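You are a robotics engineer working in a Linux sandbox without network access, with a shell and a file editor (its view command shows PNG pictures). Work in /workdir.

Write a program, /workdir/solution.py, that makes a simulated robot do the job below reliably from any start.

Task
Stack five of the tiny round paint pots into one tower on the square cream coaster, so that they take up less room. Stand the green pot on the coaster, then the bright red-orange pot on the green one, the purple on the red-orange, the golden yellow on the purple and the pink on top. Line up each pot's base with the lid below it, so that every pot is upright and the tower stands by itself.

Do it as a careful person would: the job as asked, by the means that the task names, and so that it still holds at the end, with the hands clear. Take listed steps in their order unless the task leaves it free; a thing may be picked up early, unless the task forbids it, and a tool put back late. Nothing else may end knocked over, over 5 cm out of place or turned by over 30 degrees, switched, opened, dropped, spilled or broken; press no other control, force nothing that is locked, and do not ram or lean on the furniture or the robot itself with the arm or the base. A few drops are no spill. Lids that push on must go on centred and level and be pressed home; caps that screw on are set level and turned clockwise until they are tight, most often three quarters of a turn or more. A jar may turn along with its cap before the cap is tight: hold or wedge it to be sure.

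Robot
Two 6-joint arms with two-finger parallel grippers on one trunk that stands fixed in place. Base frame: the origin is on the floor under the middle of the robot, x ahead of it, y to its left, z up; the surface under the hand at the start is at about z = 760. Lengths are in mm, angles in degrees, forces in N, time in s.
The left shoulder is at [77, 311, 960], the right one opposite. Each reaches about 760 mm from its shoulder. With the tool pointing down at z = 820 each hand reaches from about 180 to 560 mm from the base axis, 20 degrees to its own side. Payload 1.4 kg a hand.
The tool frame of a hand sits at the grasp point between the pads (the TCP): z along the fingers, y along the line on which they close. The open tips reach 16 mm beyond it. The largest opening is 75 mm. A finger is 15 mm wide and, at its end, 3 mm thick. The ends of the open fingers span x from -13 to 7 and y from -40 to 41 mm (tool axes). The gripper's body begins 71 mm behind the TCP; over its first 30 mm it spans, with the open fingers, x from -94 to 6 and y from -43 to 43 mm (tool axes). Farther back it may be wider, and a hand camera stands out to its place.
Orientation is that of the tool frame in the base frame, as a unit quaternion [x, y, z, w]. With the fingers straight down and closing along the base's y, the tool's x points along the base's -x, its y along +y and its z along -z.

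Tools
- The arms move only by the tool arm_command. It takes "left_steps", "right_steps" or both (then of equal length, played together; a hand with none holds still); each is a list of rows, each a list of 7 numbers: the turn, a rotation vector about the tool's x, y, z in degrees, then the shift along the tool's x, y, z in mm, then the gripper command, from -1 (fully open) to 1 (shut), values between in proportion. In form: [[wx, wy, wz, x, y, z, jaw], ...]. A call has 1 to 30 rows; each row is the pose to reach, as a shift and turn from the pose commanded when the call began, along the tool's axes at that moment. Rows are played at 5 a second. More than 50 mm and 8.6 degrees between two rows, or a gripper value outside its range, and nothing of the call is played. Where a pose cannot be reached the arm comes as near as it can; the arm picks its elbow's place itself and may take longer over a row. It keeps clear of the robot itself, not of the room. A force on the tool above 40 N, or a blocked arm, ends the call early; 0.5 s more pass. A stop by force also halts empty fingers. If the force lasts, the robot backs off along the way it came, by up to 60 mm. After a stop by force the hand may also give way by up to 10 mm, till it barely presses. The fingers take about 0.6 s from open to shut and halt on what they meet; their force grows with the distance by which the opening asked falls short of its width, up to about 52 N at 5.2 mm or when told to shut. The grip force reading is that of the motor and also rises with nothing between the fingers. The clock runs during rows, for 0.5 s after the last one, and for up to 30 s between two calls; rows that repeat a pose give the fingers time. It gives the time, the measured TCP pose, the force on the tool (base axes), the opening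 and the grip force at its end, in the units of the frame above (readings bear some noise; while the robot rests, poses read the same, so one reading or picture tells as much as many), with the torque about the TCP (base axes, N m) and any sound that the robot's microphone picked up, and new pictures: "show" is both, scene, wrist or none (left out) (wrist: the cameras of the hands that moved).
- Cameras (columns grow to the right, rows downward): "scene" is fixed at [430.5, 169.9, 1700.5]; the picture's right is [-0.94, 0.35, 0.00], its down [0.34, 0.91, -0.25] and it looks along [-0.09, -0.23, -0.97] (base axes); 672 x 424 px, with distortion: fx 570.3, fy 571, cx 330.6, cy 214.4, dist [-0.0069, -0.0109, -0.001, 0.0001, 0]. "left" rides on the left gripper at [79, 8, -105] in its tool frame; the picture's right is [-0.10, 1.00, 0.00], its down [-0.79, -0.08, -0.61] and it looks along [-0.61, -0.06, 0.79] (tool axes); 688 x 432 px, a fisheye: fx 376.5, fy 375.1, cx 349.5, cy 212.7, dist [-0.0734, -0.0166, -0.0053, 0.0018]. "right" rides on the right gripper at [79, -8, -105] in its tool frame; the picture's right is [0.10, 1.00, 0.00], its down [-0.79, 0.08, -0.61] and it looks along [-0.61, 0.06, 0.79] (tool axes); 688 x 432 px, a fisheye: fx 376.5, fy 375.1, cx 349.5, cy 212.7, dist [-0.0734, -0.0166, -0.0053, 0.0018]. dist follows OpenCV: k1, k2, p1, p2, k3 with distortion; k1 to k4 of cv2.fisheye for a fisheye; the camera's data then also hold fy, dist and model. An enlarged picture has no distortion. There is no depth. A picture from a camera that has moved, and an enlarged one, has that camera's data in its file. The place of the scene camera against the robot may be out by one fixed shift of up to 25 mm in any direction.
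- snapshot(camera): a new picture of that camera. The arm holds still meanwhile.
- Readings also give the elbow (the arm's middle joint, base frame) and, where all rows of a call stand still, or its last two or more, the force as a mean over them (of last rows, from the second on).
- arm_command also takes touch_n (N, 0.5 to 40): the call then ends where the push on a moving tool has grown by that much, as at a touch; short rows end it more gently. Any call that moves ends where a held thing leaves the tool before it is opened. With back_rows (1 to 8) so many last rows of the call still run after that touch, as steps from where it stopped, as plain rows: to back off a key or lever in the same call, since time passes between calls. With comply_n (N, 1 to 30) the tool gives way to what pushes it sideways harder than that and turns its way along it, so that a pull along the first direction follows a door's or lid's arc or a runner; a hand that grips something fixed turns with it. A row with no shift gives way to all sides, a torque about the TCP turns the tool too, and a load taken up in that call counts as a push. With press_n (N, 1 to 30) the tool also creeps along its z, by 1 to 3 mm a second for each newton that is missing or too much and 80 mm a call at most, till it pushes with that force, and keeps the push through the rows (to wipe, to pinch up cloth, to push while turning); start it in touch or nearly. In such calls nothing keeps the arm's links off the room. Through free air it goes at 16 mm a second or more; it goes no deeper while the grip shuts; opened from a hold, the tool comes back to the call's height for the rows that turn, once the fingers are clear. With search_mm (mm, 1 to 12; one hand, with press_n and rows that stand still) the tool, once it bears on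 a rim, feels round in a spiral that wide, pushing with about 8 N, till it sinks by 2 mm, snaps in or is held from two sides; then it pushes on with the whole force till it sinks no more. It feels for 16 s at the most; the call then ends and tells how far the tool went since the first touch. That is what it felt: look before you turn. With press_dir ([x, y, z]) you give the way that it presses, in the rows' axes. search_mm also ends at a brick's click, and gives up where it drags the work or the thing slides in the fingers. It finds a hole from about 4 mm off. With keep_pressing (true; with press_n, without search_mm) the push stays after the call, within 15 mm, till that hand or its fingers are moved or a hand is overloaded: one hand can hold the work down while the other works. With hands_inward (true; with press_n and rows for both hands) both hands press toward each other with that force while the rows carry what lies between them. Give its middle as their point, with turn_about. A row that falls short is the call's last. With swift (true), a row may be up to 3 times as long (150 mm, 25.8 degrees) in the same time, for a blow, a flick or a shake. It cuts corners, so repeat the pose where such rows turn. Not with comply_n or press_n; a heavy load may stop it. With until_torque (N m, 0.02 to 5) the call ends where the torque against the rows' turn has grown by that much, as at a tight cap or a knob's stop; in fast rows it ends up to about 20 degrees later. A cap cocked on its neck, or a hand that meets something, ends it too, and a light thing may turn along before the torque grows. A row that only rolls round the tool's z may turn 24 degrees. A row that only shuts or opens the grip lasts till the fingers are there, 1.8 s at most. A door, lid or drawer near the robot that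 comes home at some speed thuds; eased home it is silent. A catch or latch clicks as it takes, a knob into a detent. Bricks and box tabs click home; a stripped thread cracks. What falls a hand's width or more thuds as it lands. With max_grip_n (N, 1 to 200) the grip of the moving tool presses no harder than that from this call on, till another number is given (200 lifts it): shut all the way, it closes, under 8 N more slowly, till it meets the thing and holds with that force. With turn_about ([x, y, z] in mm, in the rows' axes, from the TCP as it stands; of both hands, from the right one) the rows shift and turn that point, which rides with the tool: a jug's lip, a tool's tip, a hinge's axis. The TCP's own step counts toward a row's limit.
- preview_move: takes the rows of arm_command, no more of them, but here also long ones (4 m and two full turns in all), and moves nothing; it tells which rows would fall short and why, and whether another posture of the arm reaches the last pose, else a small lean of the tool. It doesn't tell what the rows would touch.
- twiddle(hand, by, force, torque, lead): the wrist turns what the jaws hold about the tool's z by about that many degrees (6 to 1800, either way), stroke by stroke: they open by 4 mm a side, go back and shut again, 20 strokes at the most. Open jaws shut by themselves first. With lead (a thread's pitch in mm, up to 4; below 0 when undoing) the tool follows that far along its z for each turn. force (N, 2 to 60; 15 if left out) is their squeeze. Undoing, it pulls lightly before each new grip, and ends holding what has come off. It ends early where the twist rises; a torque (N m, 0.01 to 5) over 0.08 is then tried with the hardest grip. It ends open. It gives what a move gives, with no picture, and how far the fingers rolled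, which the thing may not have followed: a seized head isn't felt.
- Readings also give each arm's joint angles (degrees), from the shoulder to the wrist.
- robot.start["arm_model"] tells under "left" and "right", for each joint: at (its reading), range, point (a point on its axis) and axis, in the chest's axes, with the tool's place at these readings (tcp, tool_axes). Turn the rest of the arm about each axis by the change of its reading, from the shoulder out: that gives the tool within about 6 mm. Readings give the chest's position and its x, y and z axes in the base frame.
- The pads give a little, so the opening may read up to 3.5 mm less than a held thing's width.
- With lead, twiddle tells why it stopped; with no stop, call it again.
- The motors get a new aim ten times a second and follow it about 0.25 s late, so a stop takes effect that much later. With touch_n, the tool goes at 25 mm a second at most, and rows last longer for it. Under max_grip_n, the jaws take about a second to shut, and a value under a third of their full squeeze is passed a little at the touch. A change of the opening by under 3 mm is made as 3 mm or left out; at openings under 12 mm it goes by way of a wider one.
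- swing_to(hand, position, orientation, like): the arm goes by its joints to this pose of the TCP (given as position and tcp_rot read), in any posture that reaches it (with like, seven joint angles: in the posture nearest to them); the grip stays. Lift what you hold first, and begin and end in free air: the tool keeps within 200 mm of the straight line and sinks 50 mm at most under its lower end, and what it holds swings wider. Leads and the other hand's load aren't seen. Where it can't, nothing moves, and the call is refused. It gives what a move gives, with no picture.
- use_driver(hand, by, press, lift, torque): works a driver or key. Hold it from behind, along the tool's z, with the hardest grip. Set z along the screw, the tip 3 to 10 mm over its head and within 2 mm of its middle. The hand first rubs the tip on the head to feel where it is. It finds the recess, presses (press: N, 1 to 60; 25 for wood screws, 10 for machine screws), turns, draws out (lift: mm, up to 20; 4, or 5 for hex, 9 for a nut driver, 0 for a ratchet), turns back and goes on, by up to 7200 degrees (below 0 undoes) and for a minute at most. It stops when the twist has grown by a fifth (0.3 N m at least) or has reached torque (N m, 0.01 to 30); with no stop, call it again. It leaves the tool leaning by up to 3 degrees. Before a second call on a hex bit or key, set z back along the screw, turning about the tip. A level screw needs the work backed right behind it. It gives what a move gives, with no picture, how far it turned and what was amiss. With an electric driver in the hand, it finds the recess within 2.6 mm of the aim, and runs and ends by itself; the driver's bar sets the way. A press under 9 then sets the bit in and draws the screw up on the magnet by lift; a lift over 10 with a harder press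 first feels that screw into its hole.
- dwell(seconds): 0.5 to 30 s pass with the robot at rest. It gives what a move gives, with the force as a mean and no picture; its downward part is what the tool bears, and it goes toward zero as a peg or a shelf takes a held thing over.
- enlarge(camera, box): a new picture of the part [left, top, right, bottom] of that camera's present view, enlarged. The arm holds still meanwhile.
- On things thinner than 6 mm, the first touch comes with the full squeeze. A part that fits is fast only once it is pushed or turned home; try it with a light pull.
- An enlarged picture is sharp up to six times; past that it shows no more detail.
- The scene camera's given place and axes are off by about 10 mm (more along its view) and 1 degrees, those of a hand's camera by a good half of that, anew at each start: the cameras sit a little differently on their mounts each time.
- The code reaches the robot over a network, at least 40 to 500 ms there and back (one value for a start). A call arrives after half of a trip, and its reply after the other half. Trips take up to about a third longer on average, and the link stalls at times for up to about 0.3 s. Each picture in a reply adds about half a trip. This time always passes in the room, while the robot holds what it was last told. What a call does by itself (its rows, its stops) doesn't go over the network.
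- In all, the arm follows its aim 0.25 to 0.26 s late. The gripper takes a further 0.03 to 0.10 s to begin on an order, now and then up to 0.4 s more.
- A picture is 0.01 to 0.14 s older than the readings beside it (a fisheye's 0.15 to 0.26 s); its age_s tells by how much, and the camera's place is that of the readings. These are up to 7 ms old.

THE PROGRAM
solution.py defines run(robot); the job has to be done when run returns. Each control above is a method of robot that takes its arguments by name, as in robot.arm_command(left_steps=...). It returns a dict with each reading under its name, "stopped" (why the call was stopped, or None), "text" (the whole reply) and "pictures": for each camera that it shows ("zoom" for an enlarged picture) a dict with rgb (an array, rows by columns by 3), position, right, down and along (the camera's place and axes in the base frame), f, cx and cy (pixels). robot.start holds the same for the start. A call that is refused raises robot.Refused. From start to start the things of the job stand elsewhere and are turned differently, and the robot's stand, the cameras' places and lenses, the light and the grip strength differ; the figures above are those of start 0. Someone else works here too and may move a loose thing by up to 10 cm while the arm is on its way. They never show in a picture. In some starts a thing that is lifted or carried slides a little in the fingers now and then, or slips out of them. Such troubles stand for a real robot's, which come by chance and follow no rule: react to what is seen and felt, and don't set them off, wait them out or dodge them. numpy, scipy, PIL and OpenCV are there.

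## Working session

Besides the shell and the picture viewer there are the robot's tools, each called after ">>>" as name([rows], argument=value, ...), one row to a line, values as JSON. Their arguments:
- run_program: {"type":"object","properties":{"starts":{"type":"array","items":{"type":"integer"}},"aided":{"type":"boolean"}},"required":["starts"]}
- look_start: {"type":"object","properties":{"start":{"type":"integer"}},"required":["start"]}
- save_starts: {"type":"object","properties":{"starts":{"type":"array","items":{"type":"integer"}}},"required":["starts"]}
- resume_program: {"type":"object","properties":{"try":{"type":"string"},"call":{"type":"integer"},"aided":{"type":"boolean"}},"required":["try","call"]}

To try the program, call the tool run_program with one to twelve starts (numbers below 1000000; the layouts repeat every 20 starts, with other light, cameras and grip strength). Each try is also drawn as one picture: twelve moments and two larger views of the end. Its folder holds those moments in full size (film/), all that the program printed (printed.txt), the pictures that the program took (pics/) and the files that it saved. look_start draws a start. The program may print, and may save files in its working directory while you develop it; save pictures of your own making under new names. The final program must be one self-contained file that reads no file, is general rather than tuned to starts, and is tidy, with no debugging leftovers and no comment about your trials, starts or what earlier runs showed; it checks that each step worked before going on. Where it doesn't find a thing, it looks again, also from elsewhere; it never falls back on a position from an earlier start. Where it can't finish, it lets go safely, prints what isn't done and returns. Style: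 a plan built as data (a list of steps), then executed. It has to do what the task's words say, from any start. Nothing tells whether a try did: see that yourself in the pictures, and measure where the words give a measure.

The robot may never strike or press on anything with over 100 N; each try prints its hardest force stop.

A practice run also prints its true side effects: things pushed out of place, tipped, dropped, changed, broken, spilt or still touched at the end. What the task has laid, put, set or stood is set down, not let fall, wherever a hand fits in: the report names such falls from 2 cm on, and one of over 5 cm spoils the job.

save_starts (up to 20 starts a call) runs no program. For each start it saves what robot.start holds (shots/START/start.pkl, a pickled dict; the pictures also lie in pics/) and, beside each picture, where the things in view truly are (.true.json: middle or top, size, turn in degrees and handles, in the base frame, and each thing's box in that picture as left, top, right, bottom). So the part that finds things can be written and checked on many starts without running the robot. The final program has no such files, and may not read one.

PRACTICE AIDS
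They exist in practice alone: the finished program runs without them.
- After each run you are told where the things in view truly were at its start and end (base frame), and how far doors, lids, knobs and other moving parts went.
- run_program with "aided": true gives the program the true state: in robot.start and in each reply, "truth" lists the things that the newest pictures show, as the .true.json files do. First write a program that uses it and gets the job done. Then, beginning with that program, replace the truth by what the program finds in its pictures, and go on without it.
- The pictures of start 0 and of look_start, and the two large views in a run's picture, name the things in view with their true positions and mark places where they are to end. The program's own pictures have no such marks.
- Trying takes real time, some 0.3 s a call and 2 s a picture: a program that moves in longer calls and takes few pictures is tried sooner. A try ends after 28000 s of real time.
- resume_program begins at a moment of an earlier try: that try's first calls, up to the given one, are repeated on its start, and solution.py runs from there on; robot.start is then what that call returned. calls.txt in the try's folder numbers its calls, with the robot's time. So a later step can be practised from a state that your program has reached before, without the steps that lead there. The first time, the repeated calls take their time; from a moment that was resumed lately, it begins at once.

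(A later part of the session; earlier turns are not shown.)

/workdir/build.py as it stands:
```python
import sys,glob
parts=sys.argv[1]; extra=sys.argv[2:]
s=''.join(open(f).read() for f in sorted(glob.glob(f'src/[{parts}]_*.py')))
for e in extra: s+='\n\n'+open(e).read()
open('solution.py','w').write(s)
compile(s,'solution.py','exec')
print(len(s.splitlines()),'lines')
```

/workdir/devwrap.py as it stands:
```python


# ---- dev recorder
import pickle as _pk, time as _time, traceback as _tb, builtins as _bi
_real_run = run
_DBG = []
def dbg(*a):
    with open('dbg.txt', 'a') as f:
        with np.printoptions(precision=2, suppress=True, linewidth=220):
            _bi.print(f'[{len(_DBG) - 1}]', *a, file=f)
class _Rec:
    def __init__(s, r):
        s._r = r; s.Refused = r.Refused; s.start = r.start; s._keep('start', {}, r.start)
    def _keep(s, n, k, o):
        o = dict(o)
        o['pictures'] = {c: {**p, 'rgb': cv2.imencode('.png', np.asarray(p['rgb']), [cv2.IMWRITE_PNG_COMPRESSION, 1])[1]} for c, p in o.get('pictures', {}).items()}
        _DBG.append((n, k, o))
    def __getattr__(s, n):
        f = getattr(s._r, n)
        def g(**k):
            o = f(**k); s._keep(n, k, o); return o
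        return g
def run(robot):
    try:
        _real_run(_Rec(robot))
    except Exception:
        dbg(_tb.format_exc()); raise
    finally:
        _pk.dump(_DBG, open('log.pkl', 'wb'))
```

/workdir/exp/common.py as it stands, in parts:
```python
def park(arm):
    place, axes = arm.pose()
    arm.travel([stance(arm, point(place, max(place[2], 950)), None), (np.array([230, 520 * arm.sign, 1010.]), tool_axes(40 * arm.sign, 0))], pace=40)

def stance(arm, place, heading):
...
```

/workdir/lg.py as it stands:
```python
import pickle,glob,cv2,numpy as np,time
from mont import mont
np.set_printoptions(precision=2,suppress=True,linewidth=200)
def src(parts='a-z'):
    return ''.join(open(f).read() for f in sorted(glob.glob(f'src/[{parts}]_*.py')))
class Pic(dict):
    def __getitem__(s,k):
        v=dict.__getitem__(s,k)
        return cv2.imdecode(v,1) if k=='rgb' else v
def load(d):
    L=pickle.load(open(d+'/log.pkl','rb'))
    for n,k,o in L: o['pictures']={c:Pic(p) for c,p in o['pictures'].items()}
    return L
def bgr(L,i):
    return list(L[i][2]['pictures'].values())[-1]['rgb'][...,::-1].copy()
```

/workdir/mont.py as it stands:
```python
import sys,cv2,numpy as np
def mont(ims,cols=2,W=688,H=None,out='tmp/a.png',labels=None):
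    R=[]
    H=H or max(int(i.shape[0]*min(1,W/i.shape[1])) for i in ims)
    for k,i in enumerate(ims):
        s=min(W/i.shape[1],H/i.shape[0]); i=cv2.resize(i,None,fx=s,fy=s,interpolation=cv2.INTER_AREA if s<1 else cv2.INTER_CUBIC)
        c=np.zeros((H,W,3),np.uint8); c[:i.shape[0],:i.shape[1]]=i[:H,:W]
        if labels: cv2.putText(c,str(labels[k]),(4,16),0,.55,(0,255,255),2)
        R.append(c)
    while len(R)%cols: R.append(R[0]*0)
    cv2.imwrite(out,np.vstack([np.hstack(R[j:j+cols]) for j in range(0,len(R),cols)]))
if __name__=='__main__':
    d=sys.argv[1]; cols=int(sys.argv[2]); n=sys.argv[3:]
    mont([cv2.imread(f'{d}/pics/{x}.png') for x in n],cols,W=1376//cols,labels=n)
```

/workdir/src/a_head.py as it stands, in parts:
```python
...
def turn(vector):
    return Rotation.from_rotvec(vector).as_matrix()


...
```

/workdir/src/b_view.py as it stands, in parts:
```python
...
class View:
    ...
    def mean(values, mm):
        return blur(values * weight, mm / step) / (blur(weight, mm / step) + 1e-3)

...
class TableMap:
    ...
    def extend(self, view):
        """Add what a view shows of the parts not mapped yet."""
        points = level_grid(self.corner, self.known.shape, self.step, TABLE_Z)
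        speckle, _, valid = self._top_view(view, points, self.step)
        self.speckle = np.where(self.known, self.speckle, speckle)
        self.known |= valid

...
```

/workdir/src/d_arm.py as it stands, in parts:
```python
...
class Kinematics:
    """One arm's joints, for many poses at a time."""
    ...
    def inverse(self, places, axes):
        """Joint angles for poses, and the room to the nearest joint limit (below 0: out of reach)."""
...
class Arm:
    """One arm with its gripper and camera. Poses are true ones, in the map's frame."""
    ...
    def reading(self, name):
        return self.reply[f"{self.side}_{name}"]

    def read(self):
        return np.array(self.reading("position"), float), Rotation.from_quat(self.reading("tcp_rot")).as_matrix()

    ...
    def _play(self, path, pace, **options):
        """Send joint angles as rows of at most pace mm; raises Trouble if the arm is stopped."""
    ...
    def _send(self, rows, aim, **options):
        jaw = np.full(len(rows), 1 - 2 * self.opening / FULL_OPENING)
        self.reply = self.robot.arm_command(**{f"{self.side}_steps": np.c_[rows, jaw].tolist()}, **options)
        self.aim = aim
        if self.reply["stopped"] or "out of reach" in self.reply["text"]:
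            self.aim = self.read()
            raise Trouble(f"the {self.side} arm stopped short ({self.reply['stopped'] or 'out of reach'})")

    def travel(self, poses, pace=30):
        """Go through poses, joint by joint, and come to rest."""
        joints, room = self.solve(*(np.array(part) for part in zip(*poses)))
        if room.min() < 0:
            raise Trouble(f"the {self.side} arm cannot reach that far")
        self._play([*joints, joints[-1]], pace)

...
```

```bash
cd /workdir && cat > exp/x4.py <<'EOF'
def run(robot):
    arms = [Arm(robot, s) for s in ("left", "right")]
    arm = arms[1]
    p, a = stance(arm, (580, -40, 860), 0)
    a = a @ turn([0, np.radians(-5), 0])
    arm.travel([stance(arm, p + [-50, 0, 100], 0), (p, a)])
    def show(tag, o=None):
        if o: arm.reply = o
        q = arm.model.inverse(*arm.aim)[0][0]
        dbg(tag, arm.reply['time_s'], 'pos-p', arm.read()[0] - p, 'e', np.degrees(q) - np.delete(arm.reading('joint angles'), 2), 'F', arm.reading('wrist_force'))
    for dz in (-5, -5, 5, 5, -10):
        g = arm.aim[0] + [0, 0, dz]
        arm._send(np.r_[0, 0, 0, (g - arm.aim[0]) @ a][None], (g, a)); show(f'step {dz}')
        for i in range(3):
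            show('  dwell', robot.dwell(seconds=0.5))
        arm._send(np.zeros((1, 6)), arm.aim); show('  row')
        arm._send(np.zeros((15, 6)), arm.aim); show('  15 rows')
    rng = np.random.default_rng(0)
    def line(points, pace, hold):
        P = [arm.aim[0]]
        for g in points:
            n = int(np.linalg.norm(g - P[-1]) / pace) + 1
            P.extend(np.linspace(P[-1], g, n + 1)[1:])
        P = np.array(P[1:] + [P[-1]] * hold)
        for k in range(0, len(P), 30):
            Q = P[k:k + 30]
            arm._send(np.c_[0 * Q, (Q - arm.aim[0]) @ a], (Q[-1], a))
    for pace in (2.5, 5, 10):
        E = []
        for i in range(8):
            g = p + rng.uniform(-3, 3, 3)
            line([g + [0, 8, 22], g + [0, 0, 22]], 10, 0)
            line([g], pace, 3)
            E.append(arm.read()[0] - g)
        dbg('pace', pace, np.mean(E, 0), np.std(E, 0), np.array(E)[:, 2])
    line([p + [0, 8, 42], p + [0, 0, 42]], 10, 0)
    for z in np.arange(22, -8, -2.):
        line([p + [0, 0, z]], 3, 3); show(f'z {z}')
EOF
python3 build.py a-d exp/common.py exp/x4.py devwrap.py
```

```text
735 lines
```

>>> run_program(starts=[5], aided=true)

```text
start 5: the program ran to its end; ended at 169 s after 95 calls; force stops 0; side effects: none; picture: runs/007_start5/film.png
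truly, at the start (base frame, mm): green paint pot middle [361.0, 64.0, 769.0], turned 135.0 degrees; square clay coaster middle [351.0, -114.0, 764.0], turned 29.0 degrees; orange paint pot middle [552.0, -99.0, 769.0], turned 135.0 degrees; purple paint pot middle [445.0, 49.0, 769.0], turned 135.0 degrees; yellow paint pot middle [332.0, -21.0, 769.0], turned 135.0 degrees; pink paint pot middle [495.0, -156.0, 769.0], turned 135.0 degrees; green paint pot lid middle [361.0, 63.0, 779.0], turned to -0.0 degrees (shut 0.0, open 150.0); tea light carton lid middle [347.0, -364.0, 829.0], turned to -0.0 degrees (shut 0.0, open 170.0); yellow paint pot lid middle [333.0, -22.0, 779.0], turned to -0.0 degrees (shut 0.0, open 150.0); lid middle [406.0, -395.0, 868.0], turned 135.0 degrees; purple paint pot lid middle [446.0, 49.0, 779.0], turned to -0.0 degrees (shut 0.0, open 150.0); tea light carton middle [346.0, -362.0, 794.0], turned 125.0 degrees; pink paint pot lid middle [495.0, -156.0, 779.0], turned to -0.0 degrees (shut 0.0, open 150.0); oil bottle middle [406.0, -395.0, 816.0], turned 135.0 degrees; toffee bag middle [489.0, -355.0, 785.0], turned 120.0 degrees; orange paint pot lid middle [552.0, -99.0, 779.0], turned to -0.0 degrees (shut 0.0, open 150.0)
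truly, at the end (base frame, mm): green paint pot middle [361.0, 64.0, 769.0], turned 135.0 degrees; square clay coaster middle [351.0, -114.0, 764.0], turned 29.0 degrees; orange paint pot middle [552.0, -99.0, 769.0], turned 135.0 degrees; purple paint pot middle [445.0, 49.0, 769.0], turned 135.0 degrees; yellow paint pot middle [332.0, -21.0, 769.0], turned 135.0 degrees; pink paint pot middle [495.0, -156.0, 769.0], turned 135.0 degrees; orange paint pot lid middle [552.0, -99.0, 779.0], turned to -0.0 degrees (shut 0.0, open 150.0); pink paint pot lid middle [495.0, -156.0, 779.0], turned to -0.0 degrees (shut 0.0, open 150.0); green paint pot lid middle [361.0, 63.0, 779.0], turned to -0.0 degrees (shut 0.0, open 150.0); purple paint pot lid middle [446.0, 49.0, 779.0], turned to -0.0 degrees (shut 0.0, open 150.0); vitamin bottle middle [628.0, -234.0, 823.0], turned 129.0 degrees; lid middle [628.0, -234.0, 880.0], turned 129.0 degrees; yellow paint pot lid middle [333.0, -22.0, 779.0], turned to -0.0 degrees (shut 0.0, open 150.0); sticky note pad middle [572.0, -291.0, 784.0], turned 130.0 degrees; clear plastic film middle [822.0, -27.0, 773.0], its own corners [[931.0, -17.0, 760.0], [856.0, 76.0, 760.0], [713.0, -37.0, 760.0], [786.0, -131.0, 760.0]], 99% lying open; clear parts tray middle [819.0, -22.0, 769.0], turned 135.0 degrees
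truly, parts that move: green paint pot lid turns from 0 (shut) to 150 (open) degrees: -0 at the start, -0 to -0 on the way, -0 at the end; tea light carton lid turns from 0 (shut) to 170 (open) degrees: -0 at the start, -0 to -0 on the way, -0 at the end; yellow paint pot lid turns from 0 (shut) to 150 (open) degrees: -0 at the start, -0 to -0 on the way, -0 at the end; purple paint pot lid turns from 0 (shut) to 150 (open) degrees: -0 at the start, -0 to -0 on the way, -0 at the end; pink paint pot lid turns from 0 (shut) to 150 (open) degrees: -0 at the start, -0 to -0 on the way, -0 at the end; orange paint pot lid turns from 0 (shut) to 150 (open) degrees: -0 at the start, -0 to -0 on the way, -0 at the end
```

```bash
cd /workdir && cat $(ls -d runs/* | tail -1)/dbg.txt
```

```text
[2] step -5 5.0 pos-p [-1.3  0.8 -9.7] e [ 0.03 -0.97  1.21 -1.22  0.57 -0.2 ] F [2.8, 2.0, -0.7]
[3]   dwell 6.2 pos-p [-1.3  0.7 -9.5] e [ 0.03 -0.97  1.21 -1.22  0.57 -0.2 ] F [4.3, 2.6, -0.5]
[4]   dwell 7.4 pos-p [-1.3  0.7 -9.5] e [ 0.03 -0.97  1.21 -1.22  0.57 -0.2 ] F [4.3, 2.0, 0.5]
[5]   dwell 8.6 pos-p [-1.3  0.7 -9.5] e [ 0.03 -0.97  1.21 -1.22  0.57 -0.2 ] F [3.7, 3.1, 0.0]
[6]   row 9.4 pos-p [-1.3  0.6 -9.5] e [ 0.03 -0.97  1.21 -1.22  0.57 -0.2 ] F [4.5, 2.8, -0.4]
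[7]   15 rows 13.2 pos-p [-1.3  0.5 -9.4] e [ 0.03 -0.97  1.11 -1.22  0.57 -0.2 ] F [3.8, 1.7, -0.3]
[8] step -5 14.0 pos-p [ -1.7   1.1 -14.5] e [ 0.03 -0.87  0.99 -0.89  0.57 -0.2 ] F [1.8, 1.2, 0.4]
[9]   dwell 15.2 pos-p [ -1.4   0.6 -14.4] e [ 0.03 -0.87  0.89 -0.99  0.57 -0.2 ] F [5.1, 2.9, 0.5]
[10]   dwell 16.4 pos-p [ -1.4   0.4 -14.5] e [ 0.03 -0.87  0.89 -0.99  0.57 -0.2 ] F [4.2, 3.1, -0.4]
[11]   dwell 17.6 pos-p [ -1.4   0.4 -14.5] e [ 0.03 -0.87  0.89 -0.99  0.57 -0.2 ] F [5.1, 2.7, 0.0]
[12]   row 18.5 pos-p [ -1.4   0.3 -14.5] e [ 0.03 -0.87  0.89 -0.99  0.57 -0.2 ] F [4.6, 2.9, 0.6]
[13]   15 rows 22.2 pos-p [ -1.4   0.2 -14.5] e [ 0.13 -0.77  0.89 -0.89  0.57 -0.2 ] F [5.1, 2.3, 1.1]
[14] step 5 23.1 pos-p [ -2.4   0.4 -13.8] e [ 0.03 -0.97  0.21 -0.32  0.57 -0.2 ] F [-3.8, -2.4, -1.8]
[15]   dwell 24.3 pos-p [ -2.3   0.5 -13.5] e [ 0.03 -0.87  0.21 -0.32  0.57 -0.2 ] F [-2.4, -0.5, -1.0]
[16]   dwell 25.5 pos-p [ -2.3   0.5 -13.4] e [ 0.03 -0.87  0.21 -0.32  0.57 -0.2 ] F [-1.3, -1.2, -2.1]
[17]   dwell 26.7 pos-p [ -2.2   0.5 -13.3] e [ 0.03 -0.87  0.21 -0.32  0.57 -0.2 ] F [-1.9, -1.1, -2.5]
[18]   row 27.6 pos-p [ -1.9   0.5 -13.1] e [ 0.03 -0.87  0.21 -0.32  0.57 -0.2 ] F [-1.3, -1.2, -1.7]
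[19]   15 rows 31.3 pos-p [ -1.7   0.6 -12.7] e [ 0.03 -0.87  0.31 -0.32  0.57 -0.2 ] F [-1.4, -1.2, -0.7]
[20] step 5 32.2 pos-p [-0.4  0.8 -6.3] e [ 0.03 -0.93  0.58 -0.22  0.57 -0.2 ] F [-2.2, -1.3, -2.6]
[21]   dwell 33.4 pos-p [-0.3  0.8 -6.3] e [ 0.03 -0.93  0.58 -0.22  0.57 -0.2 ] F [-2.3, -2.0, -1.6]
[22]   dwell 34.6 pos-p [-0.3  0.8 -6.1] e [ 0.03 -0.93  0.58 -0.22  0.57 -0.2 ] F [-2.2, -0.9, -2.1]
[23]   dwell 35.7 pos-p [-0.2  0.9 -6. ] e [ 0.03 -0.93  0.58 -0.22  0.57 -0.2 ] F [-1.4, -1.2, -0.4]
[24]   row 36.6 pos-p [-0.2  0.9 -6. ] e [ 0.03 -0.93  0.58 -0.22  0.57 -0.2 ] F [-1.7, -1.3, -1.5]
[25]   15 rows 40.3 pos-p [-0.2  1.1 -5.7] e [ 0.03 -0.93  0.68 -0.22  0.57 -0.2 ] F [-1.2, -1.4, -2.1]
[26] step -10 41.2 pos-p [ -1.9   1.7 -13.4] e [-0.07 -0.77  0.99 -0.99  0.57 -0.2 ] F [4.5, 3.1, 0.5]
[27]   dwell 42.4 pos-p [ -1.4   1.2 -13.3] e [ 0.03 -0.77  0.99 -0.99  0.57 -0.2 ] F [4.4, 3.0, -0.1]
[28]   dwell 43.6 pos-p [ -1.4   1.2 -13.3] e [ 0.03 -0.77  0.89 -0.99  0.57 -0.2 ] F [4.8, 2.7, 0.2]
[29]   dwell 44.8 pos-p [ -1.4   1.2 -13.4] e [ 0.03 -0.67  0.89 -0.99  0.57 -0.2 ] F [4.2, 3.0, -0.3]
[30]   row 45.7 pos-p [ -1.4   1.1 -13.4] e [ 0.03 -0.67  0.89 -0.99  0.57 -0.2 ] F [5.0, 2.2, 0.4]
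[31]   15 rows 49.4 pos-p [ -1.5   1.1 -13.4] e [ 0.03 -0.67  0.89 -0.99  0.57 -0.2 ] F [4.6, 2.0, 0.6]
[47] pace 2.5 [-1.6   0.42 -4.54] [0.79 0.35 2.37] [-5.85 -4.58 -7.86 -0.52 -6.98 -1.85 -5.47 -3.18]
[63] pace 5 [-1.95  0.73 -5.22] [1.08 0.86 2.98] [-2.28 -5.7  -5.91 -3.86 -7.5  -9.63  0.35 -7.24]
[79] pace 10 [-2.25  0.68 -3.56] [1.08 0.55 3.21] [-4.82  1.35 -7.9   1.19 -5.94 -2.53 -6.49 -3.36]
[81] z 22.0 147.8 pos-p [-1.2  1.5 18.5] e [-0.17 -0.82  0.89 -0.75 -0.13 -0.2 ] F [5.7, 4.5, 0.6]
[82] z 20.0 149.3 pos-p [-2.2  0.8 13.7] e [-0.17 -0.81  0.43 -0.6  -0.13 -0.2 ] F [6.5, 3.7, -0.2]
[83] z 18.0 150.8 pos-p [-2.2  0.4 11.3] e [-0.17 -0.69  0.16 -0.34 -0.13 -0.2 ] F [6.2, 3.8, 0.6]
[84] z 16.0 152.3 pos-p [-1.7  0.7 10.6] e [-0.17 -0.67  0.37 -0.48 -0.13 -0.2 ] F [6.0, 3.8, 0.8]
[85] z 14.0 153.8 pos-p [-2.1  0.5  8.1] e [-0.17 -0.75  0.28 -0.51 -0.13 -0.2 ] F [5.3, 4.1, 1.0]
[86] z 12.0 155.3 pos-p [-2.6  0.1  5.2] e [-0.17 -0.72  0.08 -0.44 -0.13 -0.2 ] F [6.6, 3.8, -0.1]
[87] z 10.0 156.8 pos-p [-1.7 -0.3  4. ] e [-0.07 -0.58  0.07 -0.36 -0.13 -0.1 ] F [6.2, 3.8, -0.4]
[88] z 8.0 158.3 pos-p [-2.2 -0.6  1.5] e [-0.07 -0.54 -0.15 -0.18 -0.13 -0.1 ] F [5.8, 4.6, -0.7]
[89] z 6.0 159.8 pos-p [-1.7 -0.5  1.6] e [-0.07 -0.5   0.12 -0.4  -0.13 -0.1 ] F [4.6, 3.4, 0.5]
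[90] z 4.0 161.3 pos-p [-1.4 -0.3  1.6] e [-0.07 -0.45  0.48 -0.71 -0.13 -0.1 ] F [4.3, 2.1, 0.5]
[91] z 2.0 162.8 pos-p [-1.   0.3  0.2] e [-0.07 -0.39  0.63 -0.72 -0.13 -0.1 ] F [5.2, 2.4, 0.4]
[92] z 0.0 164.3 pos-p [-1.3 -0.2 -1.8] e [-0.07 -0.33  0.48 -0.72 -0.13 -0.1 ] F [4.8, 3.1, 1.2]
[93] z -2.0 165.8 pos-p [-1.1  0.1 -4. ] e [-0.07 -0.37  0.42 -0.52 -0.13 -0.1 ] F [5.5, 3.3, 1.3]
[94] z -4.0 167.3 pos-p [-1.9 -0.6 -6.8] e [-0.07 -0.3   0.15 -0.62 -0.13 -0.1 ] F [2.4, 2.2, 0.0]
[95] z -6.0 168.8 pos-p [-1.2 -0.1 -6.6] e [-0.07 -0.23  0.47 -0.71 -0.13 -0.1 ] F [3.0, 1.7, -0.5]
```

```bash
cd /workdir && cat > t4.py <<'EOF'
from lg import *
exec(src('a-d'))
L=load('runs/007_start5')
K=Kinematics(L[0][2],'right')
st=L[0][2]
p=np.array(st['right_position']);R=Rotation.from_quat(st['right_tcp_rot']).as_matrix()
rows=[]
for i,(n,k,o) in enumerate(L):
    if n=='arm_command':
        r=np.array(k['right_steps'][-1]); p=p+R@r[3:6]; R=R@turn(np.radians(r[:3]))
        q=np.degrees(K.inverse(p,R)[0][0]); ja=np.delete(o['right_joint angles'],2)
        if 32<=i<80 and i%2==1: rows.append((q[2],q[1:4],ja[1:4],(q-ja)[:5],np.array(o['right_position'])-p,i,o['right_wrist_force']))
for r in sorted(rows,key=lambda r:r[0]): print(*r[1:])
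EOF
python3 t4.py
```

```text
[57.22 50.5  40.89] [57.9 50.2 41.4] [-0.22 -0.68  0.3  -0.51 -0.15] [-2.39  1.49 -5.7 ] 51 [2.4, 1.9, -0.7]
[57.38 51.07 40.18] [57.6 50.6 40.7] [-0.14 -0.22  0.47 -0.52 -0.01] [-0.81  0.9  -0.52] 39 [2.6, 2.1, 0.9]
[56.49 51.47 40.72] [57.5 50.9 41.4] [-0.05 -1.01  0.57 -0.68 -0.01] [-1.72 -0.44 -7.5 ] 57 [3.8, 2.6, 0.5]
[56.55 51.8  40.2 ] [57.2 51.9 40.5] [-0.15 -0.65 -0.1  -0.3  -0.17] [-2.94  0.04 -7.24] 63 [6.2, 4.2, 0.8]
[56.6  51.81 40.24] [57.2 52.1 40.4] [-0.18 -0.6  -0.29 -0.16  0.02] [-3.24  0.12 -7.86] 37 [5.6, 4.6, 0.3]
[56.16 52.01 40.42] [56.5 51.7 40.8] [-0.38 -0.34  0.31 -0.38 -0.18] [-2.19  2.3  -2.28] 49 [2.7, 3.6, 0.7]
[56.62 52.08 39.9 ] [57.3 51.6 40.5] [-0.13 -0.68  0.48 -0.6  -0.16] [-1.23  0.45 -3.86] 55 [3.1, 2.3, 1.0]
[56.27 52.19 40.07] [57.1 51.8 40.5] [-0.15 -0.83  0.39 -0.43 -0.12] [-1.54 -0.1  -6.98] 41 [6.3, 3.7, 0.4]
[56.06 52.64 39.88] [56.4 52.4 40.4] [-0.21 -0.34  0.24 -0.52 -0.1 ] [-1.98  0.81 -2.53] 75 [4.2, 1.9, 0.5]
[56.45 52.65 39.49] [57.1 52.5 39.8] [-0.2  -0.65  0.15 -0.31 -0.19] [-2.03  0.67 -5.91] 53 [5.3, 3.8, -1.3]
[56.49 52.69 39.38] [56.6 52.2 40. ] [-0.22 -0.11  0.49 -0.62 -0.16] [-1.08  1.22  1.19] 71 [1.8, 2.4, 1.0]
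[56.18 52.8  39.61] [56.6 51.9 40.2] [-0.1  -0.42  0.9  -0.59 -0.09] [0.33 1.37 0.35] 61 [4.7, 3.0, 0.6]
[56.14 52.91 39.67] [56.6 53.1 39.8] [-0.13 -0.46 -0.19 -0.13 -0.05] [-2.5   0.05 -6.49] 77 [5.0, 3.6, 0.0]
[55.98 52.97 39.76] [56.4 52.4 40.4] [-0.07 -0.42  0.57 -0.64  0.03] [-0.85  0.72 -1.85] 43 [4.5, 3.7, 0.4]
[55.74 53.08 39.89] [56.4 52.6 40.6] [-0.15 -0.66  0.48 -0.71  0.04] [-2.3   0.2  -4.82] 65 [5.8, 3.8, -0.2]
[56.25 53.15 39.18] [57.1 52.7 39.6] [-0.05 -0.85  0.45 -0.42  0.28] [-1.32  0.88 -5.85] 33 [5.8, 3.3, 0.1]
[56.03 53.18 39.44] [57.  53.2 39.8] [-0.19 -0.97 -0.02 -0.36 -0.08] [-3.45 -0.03 -9.63] 59 [6.5, 4.2, 0.5]
[55.58 53.21 39.93] [56.1 53.  40.1] [-0.04 -0.52  0.21 -0.17  0.15] [-1.    0.42 -4.58] 35 [5.0, 4.0, 0.4]
[56.19 53.22 39.29] [56.3 52.5 40. ] [-0.18 -0.11  0.72 -0.71  0.03] [-0.54  1.34  1.35] 67 [4.2, 3.9, 0.6]
[55.53 53.27 39.87] [56.  53.  40.4] [-0.28 -0.47  0.27 -0.53 -0.12] [-2.53  1.43 -3.36] 79 [5.9, 4.6, -0.1]
[55.66 53.41 39.6 ] [56.  53.2 40. ] [-0.16 -0.34  0.21 -0.4  -0.01] [-1.65  0.18 -3.18] 47 [4.3, 2.6, 0.5]
[55.52 53.96 39.11] [55.9 54.7 39.1] [-0.32 -0.38 -0.74  0.01 -0.2 ] [-4.42  0.3  -7.9 ] 69 [6.2, 3.6, 0.8]
[55.83 53.96 38.84] [56.3 54.  39.1] [-0.15 -0.47 -0.04 -0.26 -0.12] [-2.4   0.26 -5.47] 45 [2.6, 2.0, -0.7]
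[55.77 54.   38.83] [56.4 53.8 39.4] [-0.22 -0.63  0.2  -0.57 -0.1 ] [-2.63  0.11 -5.94] 73 [5.7, 3.8, 0.2]
```

```bash
cd /workdir && cat > exp/x5.py <<'EOF'
def run(robot):
    arms = [Arm(robot, s) for s in ("left", "right")]
    park(arms[0])
    arm = arms[1]
    for place, hd in (((580, -40, 860), 0), ((440, -60, 830), 0)):
        p, a = stance(arm, place, hd)
        a = a @ turn([0, np.radians(-5), 0])
        arm.travel([stance(arm, p + [-50, 0, 100], 0), (p + [0, 0, 40], a)])
        def line(g, n, hold, **k):
            P = np.array(list(np.linspace(arm.aim[0], g, n + 1)[1:]) + [g] * hold)
            arm._send(np.c_[0 * P, (P - arm.aim[0]) @ a], (g, a), **k)
        for step, n, k in ((0.5, 1, {}), (1, 1, {}), (1, 5, {}), (2, 1, {}), (2, 4, {}), (2, 12, {}), (4, 1, {}), (4, 20, {}), (2, 2, {'comply_n': 20})):
            line(p + [0, 0, 50], 4, 0); line(p + [0, 0, 30], 4, 2)
            E = [arm.read()[0] - arm.aim[0]]
            for i in range(12):
                line(arm.aim[0] - [0, 0, step], n, 1, **k)
                E.append(arm.read()[0] - arm.aim[0])
            D = np.diff(E, axis=0)
            dbg(step, n, k, 'step sd', D.std(0), 'level sd', np.std(E, 0), 'dz', np.round(D[:, 2] - step, 1))
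        for axis in (0, 1):
            line(p + [0, 0, 40], 4, 0); line(p + [0, 0, 20], 4, 2)
            E = [arm.read()[0]]
            for s in [1] * 8 + [-1] * 10:
                line(arm.aim[0] + s * np.eye(3)[axis], 1, 1); E.append(arm.read()[0])
            dbg('axis', axis, '\n', np.round(np.array(E) - E[0], 1).T)
EOF
python3 build.py a-d exp/common.py exp/x5.py devwrap.py
```

```text
722 lines
```

>>> run_program(starts=[5], aided=true)

```text
start 5: the program ran to its end; ended at 586 s after 335 calls; force stops 0; side effects: none; picture: runs/008_start5/film.png
truly, at the start (base frame, mm): green paint pot middle [361.0, 64.0, 769.0], turned 135.0 degrees; square clay coaster middle [351.0, -114.0, 764.0], turned 29.0 degrees; orange paint pot middle [552.0, -99.0, 769.0], turned 135.0 degrees; purple paint pot middle [445.0, 49.0, 769.0], turned 135.0 degrees; yellow paint pot middle [332.0, -21.0, 769.0], turned 135.0 degrees; pink paint pot middle [495.0, -156.0, 769.0], turned 135.0 degrees; green paint pot lid middle [361.0, 63.0, 779.0], turned to -0.0 degrees (shut 0.0, open 150.0); tea light carton lid middle [347.0, -364.0, 829.0], turned to -0.0 degrees (shut 0.0, open 170.0); yellow paint pot lid middle [333.0, -22.0, 779.0], turned to -0.0 degrees (shut 0.0, open 150.0); lid middle [406.0, -395.0, 868.0], turned 135.0 degrees; purple paint pot lid middle [446.0, 49.0, 779.0], turned to -0.0 degrees (shut 0.0, open 150.0); tea light carton middle [346.0, -362.0, 794.0], turned 125.0 degrees; pink paint pot lid middle [495.0, -156.0, 779.0], turned to -0.0 degrees (shut 0.0, open 150.0); oil bottle middle [406.0, -395.0, 816.0], turned 135.0 degrees; toffee bag middle [489.0, -355.0, 785.0], turned 120.0 degrees; orange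 paint pot lid middle [552.0, -99.0, 779.0], turned to -0.0 degrees (shut 0.0, open 150.0)
truly, at the end (base frame, mm): green paint pot middle [361.0, 64.0, 769.0], turned 135.0 degrees; square clay coaster middle [351.0, -114.0, 764.0], turned 29.0 degrees; orange paint pot middle [552.0, -99.0, 769.0], turned 135.0 degrees; purple paint pot middle [445.0, 49.0, 769.0], turned 135.0 degrees; yellow paint pot middle [332.0, -21.0, 769.0], turned 135.0 degrees; pink paint pot middle [495.0, -156.0, 769.0], turned 135.0 degrees; pink paint pot lid middle [495.0, -156.0, 779.0], turned to -0.0 degrees (shut 0.0, open 150.0); purple paint pot lid middle [446.0, 49.0, 779.0], turned to -0.0 degrees (shut 0.0, open 150.0); yellow paint pot lid middle [333.0, -22.0, 779.0], turned to -0.0 degrees (shut 0.0, open 150.0); orange paint pot lid middle [552.0, -99.0, 779.0], turned to -0.0 degrees (shut 0.0, open 150.0); green paint pot lid middle [361.0, 63.0, 779.0], turned to -0.0 degrees (shut 0.0, open 150.0); vitamin bottle middle [628.0, -234.0, 823.0], turned 129.0 degrees; lid middle [628.0, -234.0, 880.0], turned 129.0 degrees; sticky note pad middle [572.0, -291.0, 784.0], turned 130.0 degrees; toffee bag middle [489.0, -355.0, 785.0], turned 120.0 degrees; laptop docking station middle [577.0, -321.0, 771.0], turned 117.0 degrees
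truly, parts that move: green paint pot lid turns from 0 (shut) to 150 (open) degrees: -0 at the start, -0 to -0 on the way, -0 at the end; tea light carton lid turns from 0 (shut) to 170 (open) degrees: -0 at the start, -0 to -0 on the way, -0 at the end; yellow paint pot lid turns from 0 (shut) to 150 (open) degrees: -0 at the start, -0 to -0 on the way, -0 at the end; purple paint pot lid turns from 0 (shut) to 150 (open) degrees: -0 at the start, -0 to -0 on the way, -0 at the end; pink paint pot lid turns from 0 (shut) to 150 (open) degrees: -0 at the start, -0 to -0 on the way, -0 at the end; orange paint pot lid turns from 0 (shut) to 150 (open) degrees: -0 at the start, -0 to -0 on the way, -0 at the end
```

```bash
cd /workdir && cat $(ls -d runs/* | tail -1)/dbg.txt
```

```text
[16] 0.5 1 {} step sd [0.39 0.22 1.17] level sd [0.36 0.14 0.99] dz [ 0.   0.   0.  -2.3  0.1  0.   0.  -0.2  0.2 -0.4 -3.8  0. ]
[30] 1 1 {} step sd [0.66 0.53 2.  ] level sd [0.67 0.41 1.88] dz [-4.4  0.1 -0.2 -0.9  0.2 -0.2  0.   0.  -6.3  0.1 -2.1 -2.2]
[44] 1 5 {} step sd [0.48 0.29 1.18] level sd [0.47 0.24 1.11] dz [-1.4  0.  -0.3 -0.1 -0.3 -2.7 -0.1 -1.   0.  -2.2  0.  -3.6]
[58] 2 1 {} step sd [0.5  0.39 1.16] level sd [0.44 0.21 1.04] dz [-1.4 -0.2 -3.  -3.2 -3.1 -1.3 -2.2 -3.3 -0.8 -2.4 -0.2 -3.4]
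[72] 2 4 {} step sd [0.88 0.24 1.83] level sd [0.55 0.28 1.08] dz [ 0.1 -2.1 -4.8  0.  -3.7  0.1 -3.6 -0.4 -2.4 -4.3  0.5 -1.7]
[86] 2 12 {} step sd [0.88 0.43 1.81] level sd [0.65 0.39 1.5 ] dz [ 0.3 -0.9 -3.9  0.  -2.4 -5.9 -0.1 -3.6 -1.3 -0.9 -3.4 -2.5]
[100] 4 1 {} step sd [1.07 0.64 2.43] level sd [0.83 0.61 2.24] dz [ -0.2  -3.9  -2.3 -10.3  -3.8  -5.1  -2.5  -3.6  -4.6  -4.4  -1.4  -2. ]
[114] 4 20 {} step sd [0.78 0.65 1.88] level sd [0.53 0.39 2.35] dz [-0.5 -7.1 -3.6 -2.9 -4.5 -3.7 -3.8 -1.7 -4.2 -1.1 -5.8 -1.4]
[128] 2 2 {'comply_n': 20} step sd [0.39 0.14 0.92] level sd [0.26 0.11 0.64] dz [-1.9 -2.8 -1.2 -1.7 -2.2 -1.5 -3.7 -0.3 -2.9 -2.  -0.6 -1.9]
[148] axis 0 
 [[ 0.   1.4  4.7  4.9  5.8  7.3  8.5  8.8  8.8  8.7  7.   7.   4.6  3.9  2.1  0.5  0.3 -0.8 -0.9]
 [ 0.   0.   1.2  0.9  1.2  2.1  2.   1.6  1.6  1.8  1.   1.   0.2  0.2 -0.6 -0.7 -0.5 -0.7 -0.7]
 [ 0.   2.2  9.6  9.7 10.7 11.4 12.  12.  12.  12.   8.7  8.6  2.6  2.  -2.6 -3.6 -3.5 -2.2 -2.2]]
[168] axis 1 
 [[ 0.  -0.3  0.   0.5  0.6  2.2  1.8  2.9  2.5  2.5  2.3  0.1  0.2 -0.7 -1.5 -1.5 -1.1 -1.1 -1.2]
 [ 0.   0.5  1.6  3.3  3.4  4.3  5.1  6.   7.6  7.6  7.1  5.   4.7  3.2  2.5  2.4  1.9  0.3  0.1]
 [ 0.   0.1  1.6  3.8  3.8  7.8  8.   8.7  9.1  9.1  7.7  1.3  1.2 -2.3 -4.9 -5.  -4.7 -5.1 -6.1]]
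[183] 0.5 1 {} step sd [0.25 0.19 0.2 ] level sd [0.57 0.26 0.97] dz [ 0.  -0.5 -0.2  0.  -0.3 -0.3 -0.1 -0.1 -0.6 -0.1 -0.4 -0.5]
[197] 1 1 {} step sd [0.34 0.3  0.63] level sd [0.33 0.22 0.55] dz [-0.9 -1.3 -0.8 -0.6 -1.5 -0.4 -2.1 -0.1 -0.8 -2.1 -1.  -1.9]
[211] 1 5 {} step sd [0.81 0.39 1.09] level sd [0.6  0.33 0.96] dz [-1.3 -0.2 -2.3 -0.2 -0.1 -0.1 -1.  -0.2 -3.3 -0.3 -2.5 -0.1]
[225] 2 1 {} step sd [0.7  0.5  0.95] level sd [0.74 0.55 1.92] dz [-0.7 -2.  -3.1 -2.4 -1.2 -1.4 -2.4 -0.3 -0.5 -1.  -2.9 -0.5]
[239] 2 4 {} step sd [0.66 0.45 1.25] level sd [0.74 0.46 1.98] dz [-0.4 -0.3 -1.1 -0.6 -2.2 -4.4 -2.  -0.3 -0.3 -2.5 -0.9 -2.8]
[253] 2 12 {} step sd [0.64 0.65 0.8 ] level sd [0.5  0.44 1.77] dz [-0.9 -2.6 -1.7 -2.3 -0.3 -2.4 -0.6 -1.1 -1.1 -2.9 -1.9 -1.2]
[267] 4 1 {} step sd [0.78 0.5  1.09] level sd [0.95 0.51 2.79] dz [-2.5 -4.3 -3.3 -3.9 -4.1 -0.9 -2.8 -3.6 -3.4 -4.6 -2.3 -5. ]
[281] 4 20 {} step sd [0.97 0.72 1.44] level sd [0.76 0.59 2.02] dz [-1.4 -4.2 -3.1 -4.6 -0.5 -5.2 -3.6 -2.2 -5.7 -3.8 -3.7 -3.4]
[295] 2 2 {'comply_n': 20} step sd [0.63 0.36 0.62] level sd [0.43 0.25 1.58] dz [-2.2 -1.3 -1.1 -2.2 -1.6 -1.9 -1.3 -2.4 -0.5 -0.8 -2.5 -1.8]
[315] axis 0 
 [[ 0.   0.4  2.6  3.1  5.2  5.7  6.5  8.   8.2  8.2  8.4  7.   5.   2.4  1.8  1.3  0.1 -1.  -2.3]
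 [ 0.  -0.2  0.6  1.4  2.2  1.7  2.1  2.3  2.8  2.9  3.   2.3  1.   0.3  0.8 -0.2 -0.7 -0.9 -1. ]
 [ 0.   0.4  3.6  4.4  7.3  8.5  7.8  7.7  8.1  8.1  8.1  6.2  3.4  0.4  0.1 -1.4 -2.2 -1.7 -2.2]]
[335] axis 1 
 [[ 0.  -0.3 -0.4 -0.7 -1.  -2.2 -0.6  0.1  1.   1.3  0.9 -0.3 -0.3 -0.8 -2.1 -2.4 -1.8 -2.3 -2.3]
 [ 0.   0.3  0.5  1.   1.4  3.2  4.7  5.7  7.1  6.9  6.2  4.9  4.8  3.4  2.5  2.   1.4 -0.6 -0.7]
 [ 0.   0.   0.  -0.3 -0.3 -0.2  1.5  2.2  2.6  2.5  1.7 -0.4 -0.5 -1.7 -3.1 -3.5 -3.8 -5.6 -5.5]]
```

```bash
cd /workdir && cat > t4.py <<'EOF'
from lg import *
import sys
exec(src('a-d'))
L=load('runs/008_start5')
K=Kinematics(L[0][2],'right')
st=L[0][2]
p=np.array(st['right_position']);R=Rotation.from_quat(st['right_tcp_rot']).as_matrix()
for i,(n,k,o) in enumerate(L):
    if n=='arm_command' and 'right_steps' in k:
        r=np.array(k['right_steps'][-1]); p=p+R@r[3:6]; R=R@turn(np.radians(r[:3]))
        q=np.degrees(K.inverse(p,R)[0][0]); ja=np.delete(o['right_joint angles'],2)
        if 129<=i<149 or 17<=i<=30 or 296<=i<=315: print(i,q[1:4],ja[1:4],(q-ja)[:4],np.array(o['right_position'])-p,o['right_wrist_force'])
EOF
python3 t4.py
```

```text
17 [56.41 40.84 51.37] [55.7 41.4 50.7] [ 0.03  0.71 -0.56  0.67] [0.8 1.6 3.8] [-8.3, -5.0, -3.0]
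18 [55.81 46.52 46.29] [56.4 46.1 46.9] [-0.07 -0.59  0.42 -0.61] [-1.5  0.5 -3.9] [3.6, 2.6, 1.1]
19 [55.8  46.77 46.06] [56.4 46.9 46.2] [ 0.03 -0.6  -0.13 -0.14] [-2.1  0.3 -7.3] [6.0, 3.7, 1.0]
20 [55.8  47.01 45.82] [56.3 47.  46.2] [-0.07 -0.5   0.01 -0.38] [-2.4  0.9 -6.2] [4.1, 3.1, -0.6]
21 [55.79 47.24 45.59] [56.4 47.  46.1] [-0.07 -0.61  0.24 -0.51] [-2.   0.5 -5.4] [0.1, 0.7, -0.7]
22 [55.79 47.48 45.36] [56.5 47.2 45.7] [-0.17 -0.71  0.28 -0.34] [-1.7  1.6 -5.3] [-1.6, -1.8, -1.4]
23 [55.78 47.71 45.13] [56.4 47.2 45.7] [-0.07 -0.62  0.51 -0.57] [-1.3  1.1 -4.1] [4.0, 1.9, 1.2]
24 [55.78 47.94 44.9 ] [56.5 47.2 45.5] [-0.07 -0.72  0.74 -0.6 ] [-1.   1.3 -3.3] [4.2, 3.4, 0.7]
25 [55.78 48.17 44.68] [56.4 47.2 45.5] [-0.07 -0.62  0.97 -0.82] [-1.   1.3 -2.3] [5.0, 3.5, 0.7]
26 [55.78 48.39 44.45] [56.5 47.3 45.4] [-0.07 -0.72  1.09 -0.95] [-0.5  1.6 -1.3] [4.2, 2.4, 0.3]
27 [55.79 48.61 44.23] [56.5 48.3 44.8] [-0.07 -0.71  0.31 -0.57] [-2.5  0.6 -6.6] [5.2, 3.4, 0.3]
28 [55.79 48.83 44.  ] [56.5 48.3 44.6] [-0.17 -0.71  0.53 -0.6 ] [-2.3  1.  -5.5] [5.5, 3.4, 0.4]
29 [55.8  49.04 43.78] [56.6 48.7 44.3] [-0.07 -0.8   0.34 -0.52] [-2.4  1.2 -6.6] [6.9, 3.7, 0.1]
30 [55.81 49.26 43.56] [56.6 49.1 44. ] [-0.17 -0.79  0.16 -0.44] [-2.8  1.2 -7.8] [4.5, 2.7, 0.0]
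129 [56.   43.89 48.73] [55.7 44.6 48.2] [-0.07  0.3  -0.71  0.53] [-0.7  1.3 -0.8] [-3.8, -2.6, -1.7]
130 [55.79 48.83 44.  ] [56.2 48.9 44.3] [-0.07 -0.41 -0.07 -0.3 ] [-2.  -0.  -4.8] [5.7, 3.4, 0.8]
131 [56.12 48.22 44.27] [56.1 48.7 44.2] [-0.03  0.02 -0.48  0.07] [-1.6 -0.  -2.6] [-2.5, -1.6, -1.7]
132 [56.45 47.6  44.54] [56.  47.5 44.6] [-0.08  0.45  0.1  -0.06] [0.7 1.2 4.8] [-5.0, -2.3, -1.8]
133 [56.79 46.97 44.82] [56.  47.5 44.6] [-0.03  0.79 -0.53  0.22] [-0.1  0.9  4.9] [-4.6, -3.6, -1.2]
134 [57.13 46.33 45.11] [56.2 46.9 44.8] [-0.09  0.93 -0.57  0.31] [-0.2  1.2  5.9] [-7.5, -3.9, -0.5]
135 [57.48 45.68 45.4 ] [56.8 45.9 45.3] [-0.14  0.68 -0.22  0.1 ] [0.3 2.1 6.6] [-6.1, -4.3, -1.3]
136 [57.84 45.01 45.7 ] [57.1 45.1 45.6] [-0.19  0.74 -0.09  0.1 ] [0.5 2.  7.2] [-7.7, -4.0, -1.3]
137 [58.2  44.33 46.01] [57.1 45.  45.7] [-0.14  1.1  -0.67  0.31] [-0.2  1.6  7.2] [-5.4, -2.6, -1.0]
138 [58.57 43.63 46.32] [57.1 45.  45.6] [-0.2   1.47 -1.37  0.72] [-1.2  1.6  7.2] [-4.9, -2.7, 0.9]
139 [58.2  44.33 46.01] [57.1 45.  45.6] [-0.14  1.1  -0.67  0.41] [-0.3  1.8  7.2] [-5.2, -2.6, -0.6]
140 [57.84 45.01 45.7 ] [57.2 45.4 45.7] [-0.09  0.64 -0.39  0.  ] [-1.   1.   3.9] [2.7, 1.0, 0.5]
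141 [57.48 45.68 45.4 ] [57.2 45.4 45.7] [-0.04  0.28  0.28 -0.3 ] [-0.   1.   3.8] [2.4, 2.2, -0.1]
142 [57.13 46.33 45.11] [57.3 46.3 45.4] [-0.09 -0.17  0.03 -0.29] [-1.4  0.2 -2.2] [5.2, 3.2, -0.4]
143 [56.79 46.97 44.82] [57.3 46.4 45.5] [-0.03 -0.51  0.57 -0.68] [-1.1  0.2 -2.8] [5.3, 3.4, 0.6]
144 [56.45 47.6  44.54] [57.3 47.2 45.2] [-0.08 -0.85  0.4  -0.66] [-1.9 -0.6 -7.4] [6.5, 4.2, -0.2]
145 [56.12 48.22 44.27] [57.  48.1 44.8] [-0.03 -0.88  0.12 -0.53] [-2.5 -0.7 -8.4] [6.9, 3.6, 0.9]
146 [55.79 48.83 44.  ] [56.9 48.1 44.8] [-0.07 -1.11  0.73 -0.8 ] [-1.7 -0.5 -8.3] [5.1, 3.4, 0.5]
147 [55.47 49.42 43.74] [56.4 48.8 44.5] [-0.02 -0.93  0.62 -0.76] [-1.8 -0.7 -7. ] [7.1, 4.1, 0.8]
148 [55.16 50.01 43.48] [56.4 48.8 44.5] [ 0.03 -1.24  1.21 -1.02] [-0.9 -0.7 -7. ] [7.3, 3.9, 0.8]
296 [48.5  60.19 67.  ] [49.7 60.2 67.1] [-0.23 -1.2  -0.01 -0.1 ] [-2.8  0.3 -8.8] [0.0, -0.7, -3.7]
297 [49.21 63.5  62.98] [49.8 63.1 63.5] [-0.13 -0.59  0.4  -0.52] [-1.3  0.6 -3. ] [4.2, 2.1, 0.4]
298 [49.45 63.06 63.17] [49.8 63.  63.5] [-0.19 -0.35  0.06 -0.33] [-1.9  0.4 -2.6] [-1.3, -1.3, -1.5]
299 [49.69 62.62 63.36] [49.8 62.3 63.7] [-0.15 -0.11  0.32 -0.34] [-0.7  1.2  0.6] [-2.5, -1.7, -0.3]
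300 [49.94 62.18 63.56] [49.8 62.1 63.8] [-0.22  0.14  0.08 -0.24] [-1.2  2.   1.4] [-4.3, -2.3, -1.0]
301 [50.19 61.73 63.76] [49.9 61.3 64.1] [-0.28  0.29  0.43 -0.34] [-0.1  2.8  4.3] [-4.6, -2.9, -0.3]
302 [50.44 61.27 63.96] [49.9 61.  64.4] [-0.24  0.54  0.27 -0.44] [-0.6  2.3  5.5] [-4.8, -2.4, -0.6]
303 [50.69 60.82 64.16] [50.1 60.8 64.4] [-0.3   0.59  0.02 -0.24] [-0.8  2.7  4.8] [-5.2, -3.8, -1.0]
304 [50.94 60.35 64.37] [50.4 60.2 64.5] [-0.35  0.54  0.15 -0.13] [-0.3  2.9  4.7] [-6.2, -2.4, 0.1]
305 [51.2  59.89 64.58] [50.5 59.9 64.7] [-0.41  0.7  -0.01 -0.12] [-1.1  3.4  5.1] [-5.5, -3.3, -0.8]
306 [50.94 60.35 64.37] [50.5 59.9 64.7] [-0.35  0.44  0.45 -0.33] [-0.1  3.5  5.1] [-5.9, -3.0, -1.1]
307 [50.69 60.82 64.16] [50.5 59.8 64.7] [-0.3   0.19  1.02 -0.54] [1.1 3.6 5.1] [-0.9, 0.1, 1.8]
308 [50.44 61.27 63.96] [50.6 60.2 64.7] [-0.24 -0.16  1.07 -0.74] [0.7 2.9 3.2] [2.2, 2.2, 1.0]
309 [50.19 61.73 63.76] [50.6 60.9 64.4] [-0.18 -0.41  0.83 -0.64] [-0.3  1.6  0.4] [2.1, 1.4, 0.1]
310 [49.94 62.18 63.56] [50.6 61.7 64.1] [-0.22 -0.66  0.48 -0.54] [-1.9  0.9 -2.6] [4.2, 2.6, -0.8]
311 [49.69 62.62 63.36] [50.6 61.7 64.1] [-0.25 -0.91  0.92 -0.74] [-1.5  1.4 -2.9] [5.1, 2.5, 0.0]
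312 [49.45 63.06 63.17] [50.6 62.1 64. ] [-0.09 -1.15  0.96 -0.83] [-1.   0.4 -4.4] [4.1, 2.9, -0.1]
313 [49.21 63.5  62.98] [50.3 62.7 63.7] [-0.03 -1.09  0.8  -0.72] [-1.2 -0.1 -5.2] [4.6, 3.6, 0.2]
314 [48.97 63.93 62.79] [50.  63.2 63.4] [-0.07 -1.03  0.73 -0.61] [-1.3 -0.3 -4.7] [6.4, 3.5, 0.0]
315 [48.73 64.36 62.6 ] [49.7 63.8 63.1] [-0.01 -0.97  0.56 -0.5 ] [-1.6 -0.4 -5.2] [6.5, 2.7, -0.4]
```

```bash
cd /workdir && cat > exp/x6.py <<'EOF'
def run(robot):
    arms = [Arm(robot, s) for s in ("left", "right")]
    park(arms[0])
    arm = arms[1]
    p, a = stance(arm, (560, -40, 860), 0)
    a = a @ turn([0, np.radians(-5), 0])
    arm.travel([stance(arm, p + [-50, 0, 100], 0), (p, a)])
    for k in ({}, {'comply_n': 30}):
        for j, st in ((1, .25), (2, .25), (3, .25)):
            q0 = arm.model.inverse(*arm.aim)[0][0]
            Q = []; r0 = np.delete(arm.reading('joint angles'), 2)
            for s in [*range(1, 13), *range(11, -1, -1)]:
                q = q0 + np.radians(s * st) * np.eye(6)[j]
                arm._play([q, q], 8, **k)
                Q.append(np.delete(arm.reading('joint angles'), 2) - r0)
            dbg(k, j, np.degrees(q0) - r0, '\n', np.round(np.array(Q).T[1:4], 1))
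    dbg(arm.reply['text'])
EOF
python3 build.py a-d exp/common.py exp/x6.py devwrap.py
```

```text
714 lines
```

>>> run_program(starts=[5], aided=true)

```text
start 5: the program ran to its end; ended at 168 s after 146 calls; force stops 0; side effects: none; picture: runs/009_start5/film.png
truly, at the start (base frame, mm): green paint pot middle [361.0, 64.0, 769.0], turned 135.0 degrees; square clay coaster middle [351.0, -114.0, 764.0], turned 29.0 degrees; orange paint pot middle [552.0, -99.0, 769.0], turned 135.0 degrees; purple paint pot middle [445.0, 49.0, 769.0], turned 135.0 degrees; yellow paint pot middle [332.0, -21.0, 769.0], turned 135.0 degrees; pink paint pot middle [495.0, -156.0, 769.0], turned 135.0 degrees; green paint pot lid middle [361.0, 63.0, 779.0], turned to -0.0 degrees (shut 0.0, open 150.0); tea light carton lid middle [347.0, -364.0, 829.0], turned to -0.0 degrees (shut 0.0, open 170.0); yellow paint pot lid middle [333.0, -22.0, 779.0], turned to -0.0 degrees (shut 0.0, open 150.0); lid middle [406.0, -395.0, 868.0], turned 135.0 degrees; purple paint pot lid middle [446.0, 49.0, 779.0], turned to -0.0 degrees (shut 0.0, open 150.0); tea light carton middle [346.0, -362.0, 794.0], turned 125.0 degrees; pink paint pot lid middle [495.0, -156.0, 779.0], turned to -0.0 degrees (shut 0.0, open 150.0); oil bottle middle [406.0, -395.0, 816.0], turned 135.0 degrees; toffee bag middle [489.0, -355.0, 785.0], turned 120.0 degrees; orange paint pot lid middle [552.0, -99.0, 779.0], turned to -0.0 degrees (shut 0.0, open 150.0)
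truly, at the end (base frame, mm): green paint pot middle [361.0, 64.0, 769.0], turned 135.0 degrees; square clay coaster middle [351.0, -114.0, 764.0], turned 29.0 degrees; orange paint pot middle [552.0, -99.0, 769.0], turned 135.0 degrees; purple paint pot middle [445.0, 49.0, 769.0], turned 135.0 degrees; yellow paint pot middle [332.0, -21.0, 769.0], turned 135.0 degrees; pink paint pot middle [495.0, -156.0, 769.0], turned 135.0 degrees; orange paint pot lid middle [552.0, -99.0, 779.0], turned to -0.0 degrees (shut 0.0, open 150.0); pink paint pot lid middle [495.0, -156.0, 779.0], turned to -0.0 degrees (shut 0.0, open 150.0); purple paint pot lid middle [446.0, 49.0, 779.0], turned to -0.0 degrees (shut 0.0, open 150.0); lid middle [628.0, -234.0, 880.0], turned 129.0 degrees; vitamin bottle middle [628.0, -234.0, 823.0], turned 129.0 degrees; green paint pot lid middle [361.0, 63.0, 779.0], turned to -0.0 degrees (shut 0.0, open 150.0); yellow paint pot lid middle [333.0, -22.0, 779.0], turned to -0.0 degrees (shut 0.0, open 150.0); sticky note pad middle [572.0, -291.0, 784.0], turned 130.0 degrees; clear plastic film middle [822.0, -27.0, 773.0], its own corners [[931.0, -17.0, 760.0], [856.0, 76.0, 760.0], [713.0, -37.0, 760.0], [786.0, -131.0, 760.0]], 99% lying open; clear parts tray middle [819.0, -22.0, 769.0], turned 135.0 degrees
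truly, parts that move: green paint pot lid turns from 0 (shut) to 150 (open) degrees: -0 at the start, -0 to -0 on the way, -0 at the end; tea light carton lid turns from 0 (shut) to 170 (open) degrees: -0 at the start, -0 to -0 on the way, -0 at the end; yellow paint pot lid turns from 0 (shut) to 150 (open) degrees: -0 at the start, -0 to -0 on the way, -0 at the end; purple paint pot lid turns from 0 (shut) to 150 (open) degrees: -0 at the start, -0 to -0 on the way, -0 at the end; pink paint pot lid turns from 0 (shut) to 150 (open) degrees: -0 at the start, -0 to -0 on the way, -0 at the end; orange paint pot lid turns from 0 (shut) to 150 (open) degrees: -0 at the start, -0 to -0 on the way, -0 at the end
```

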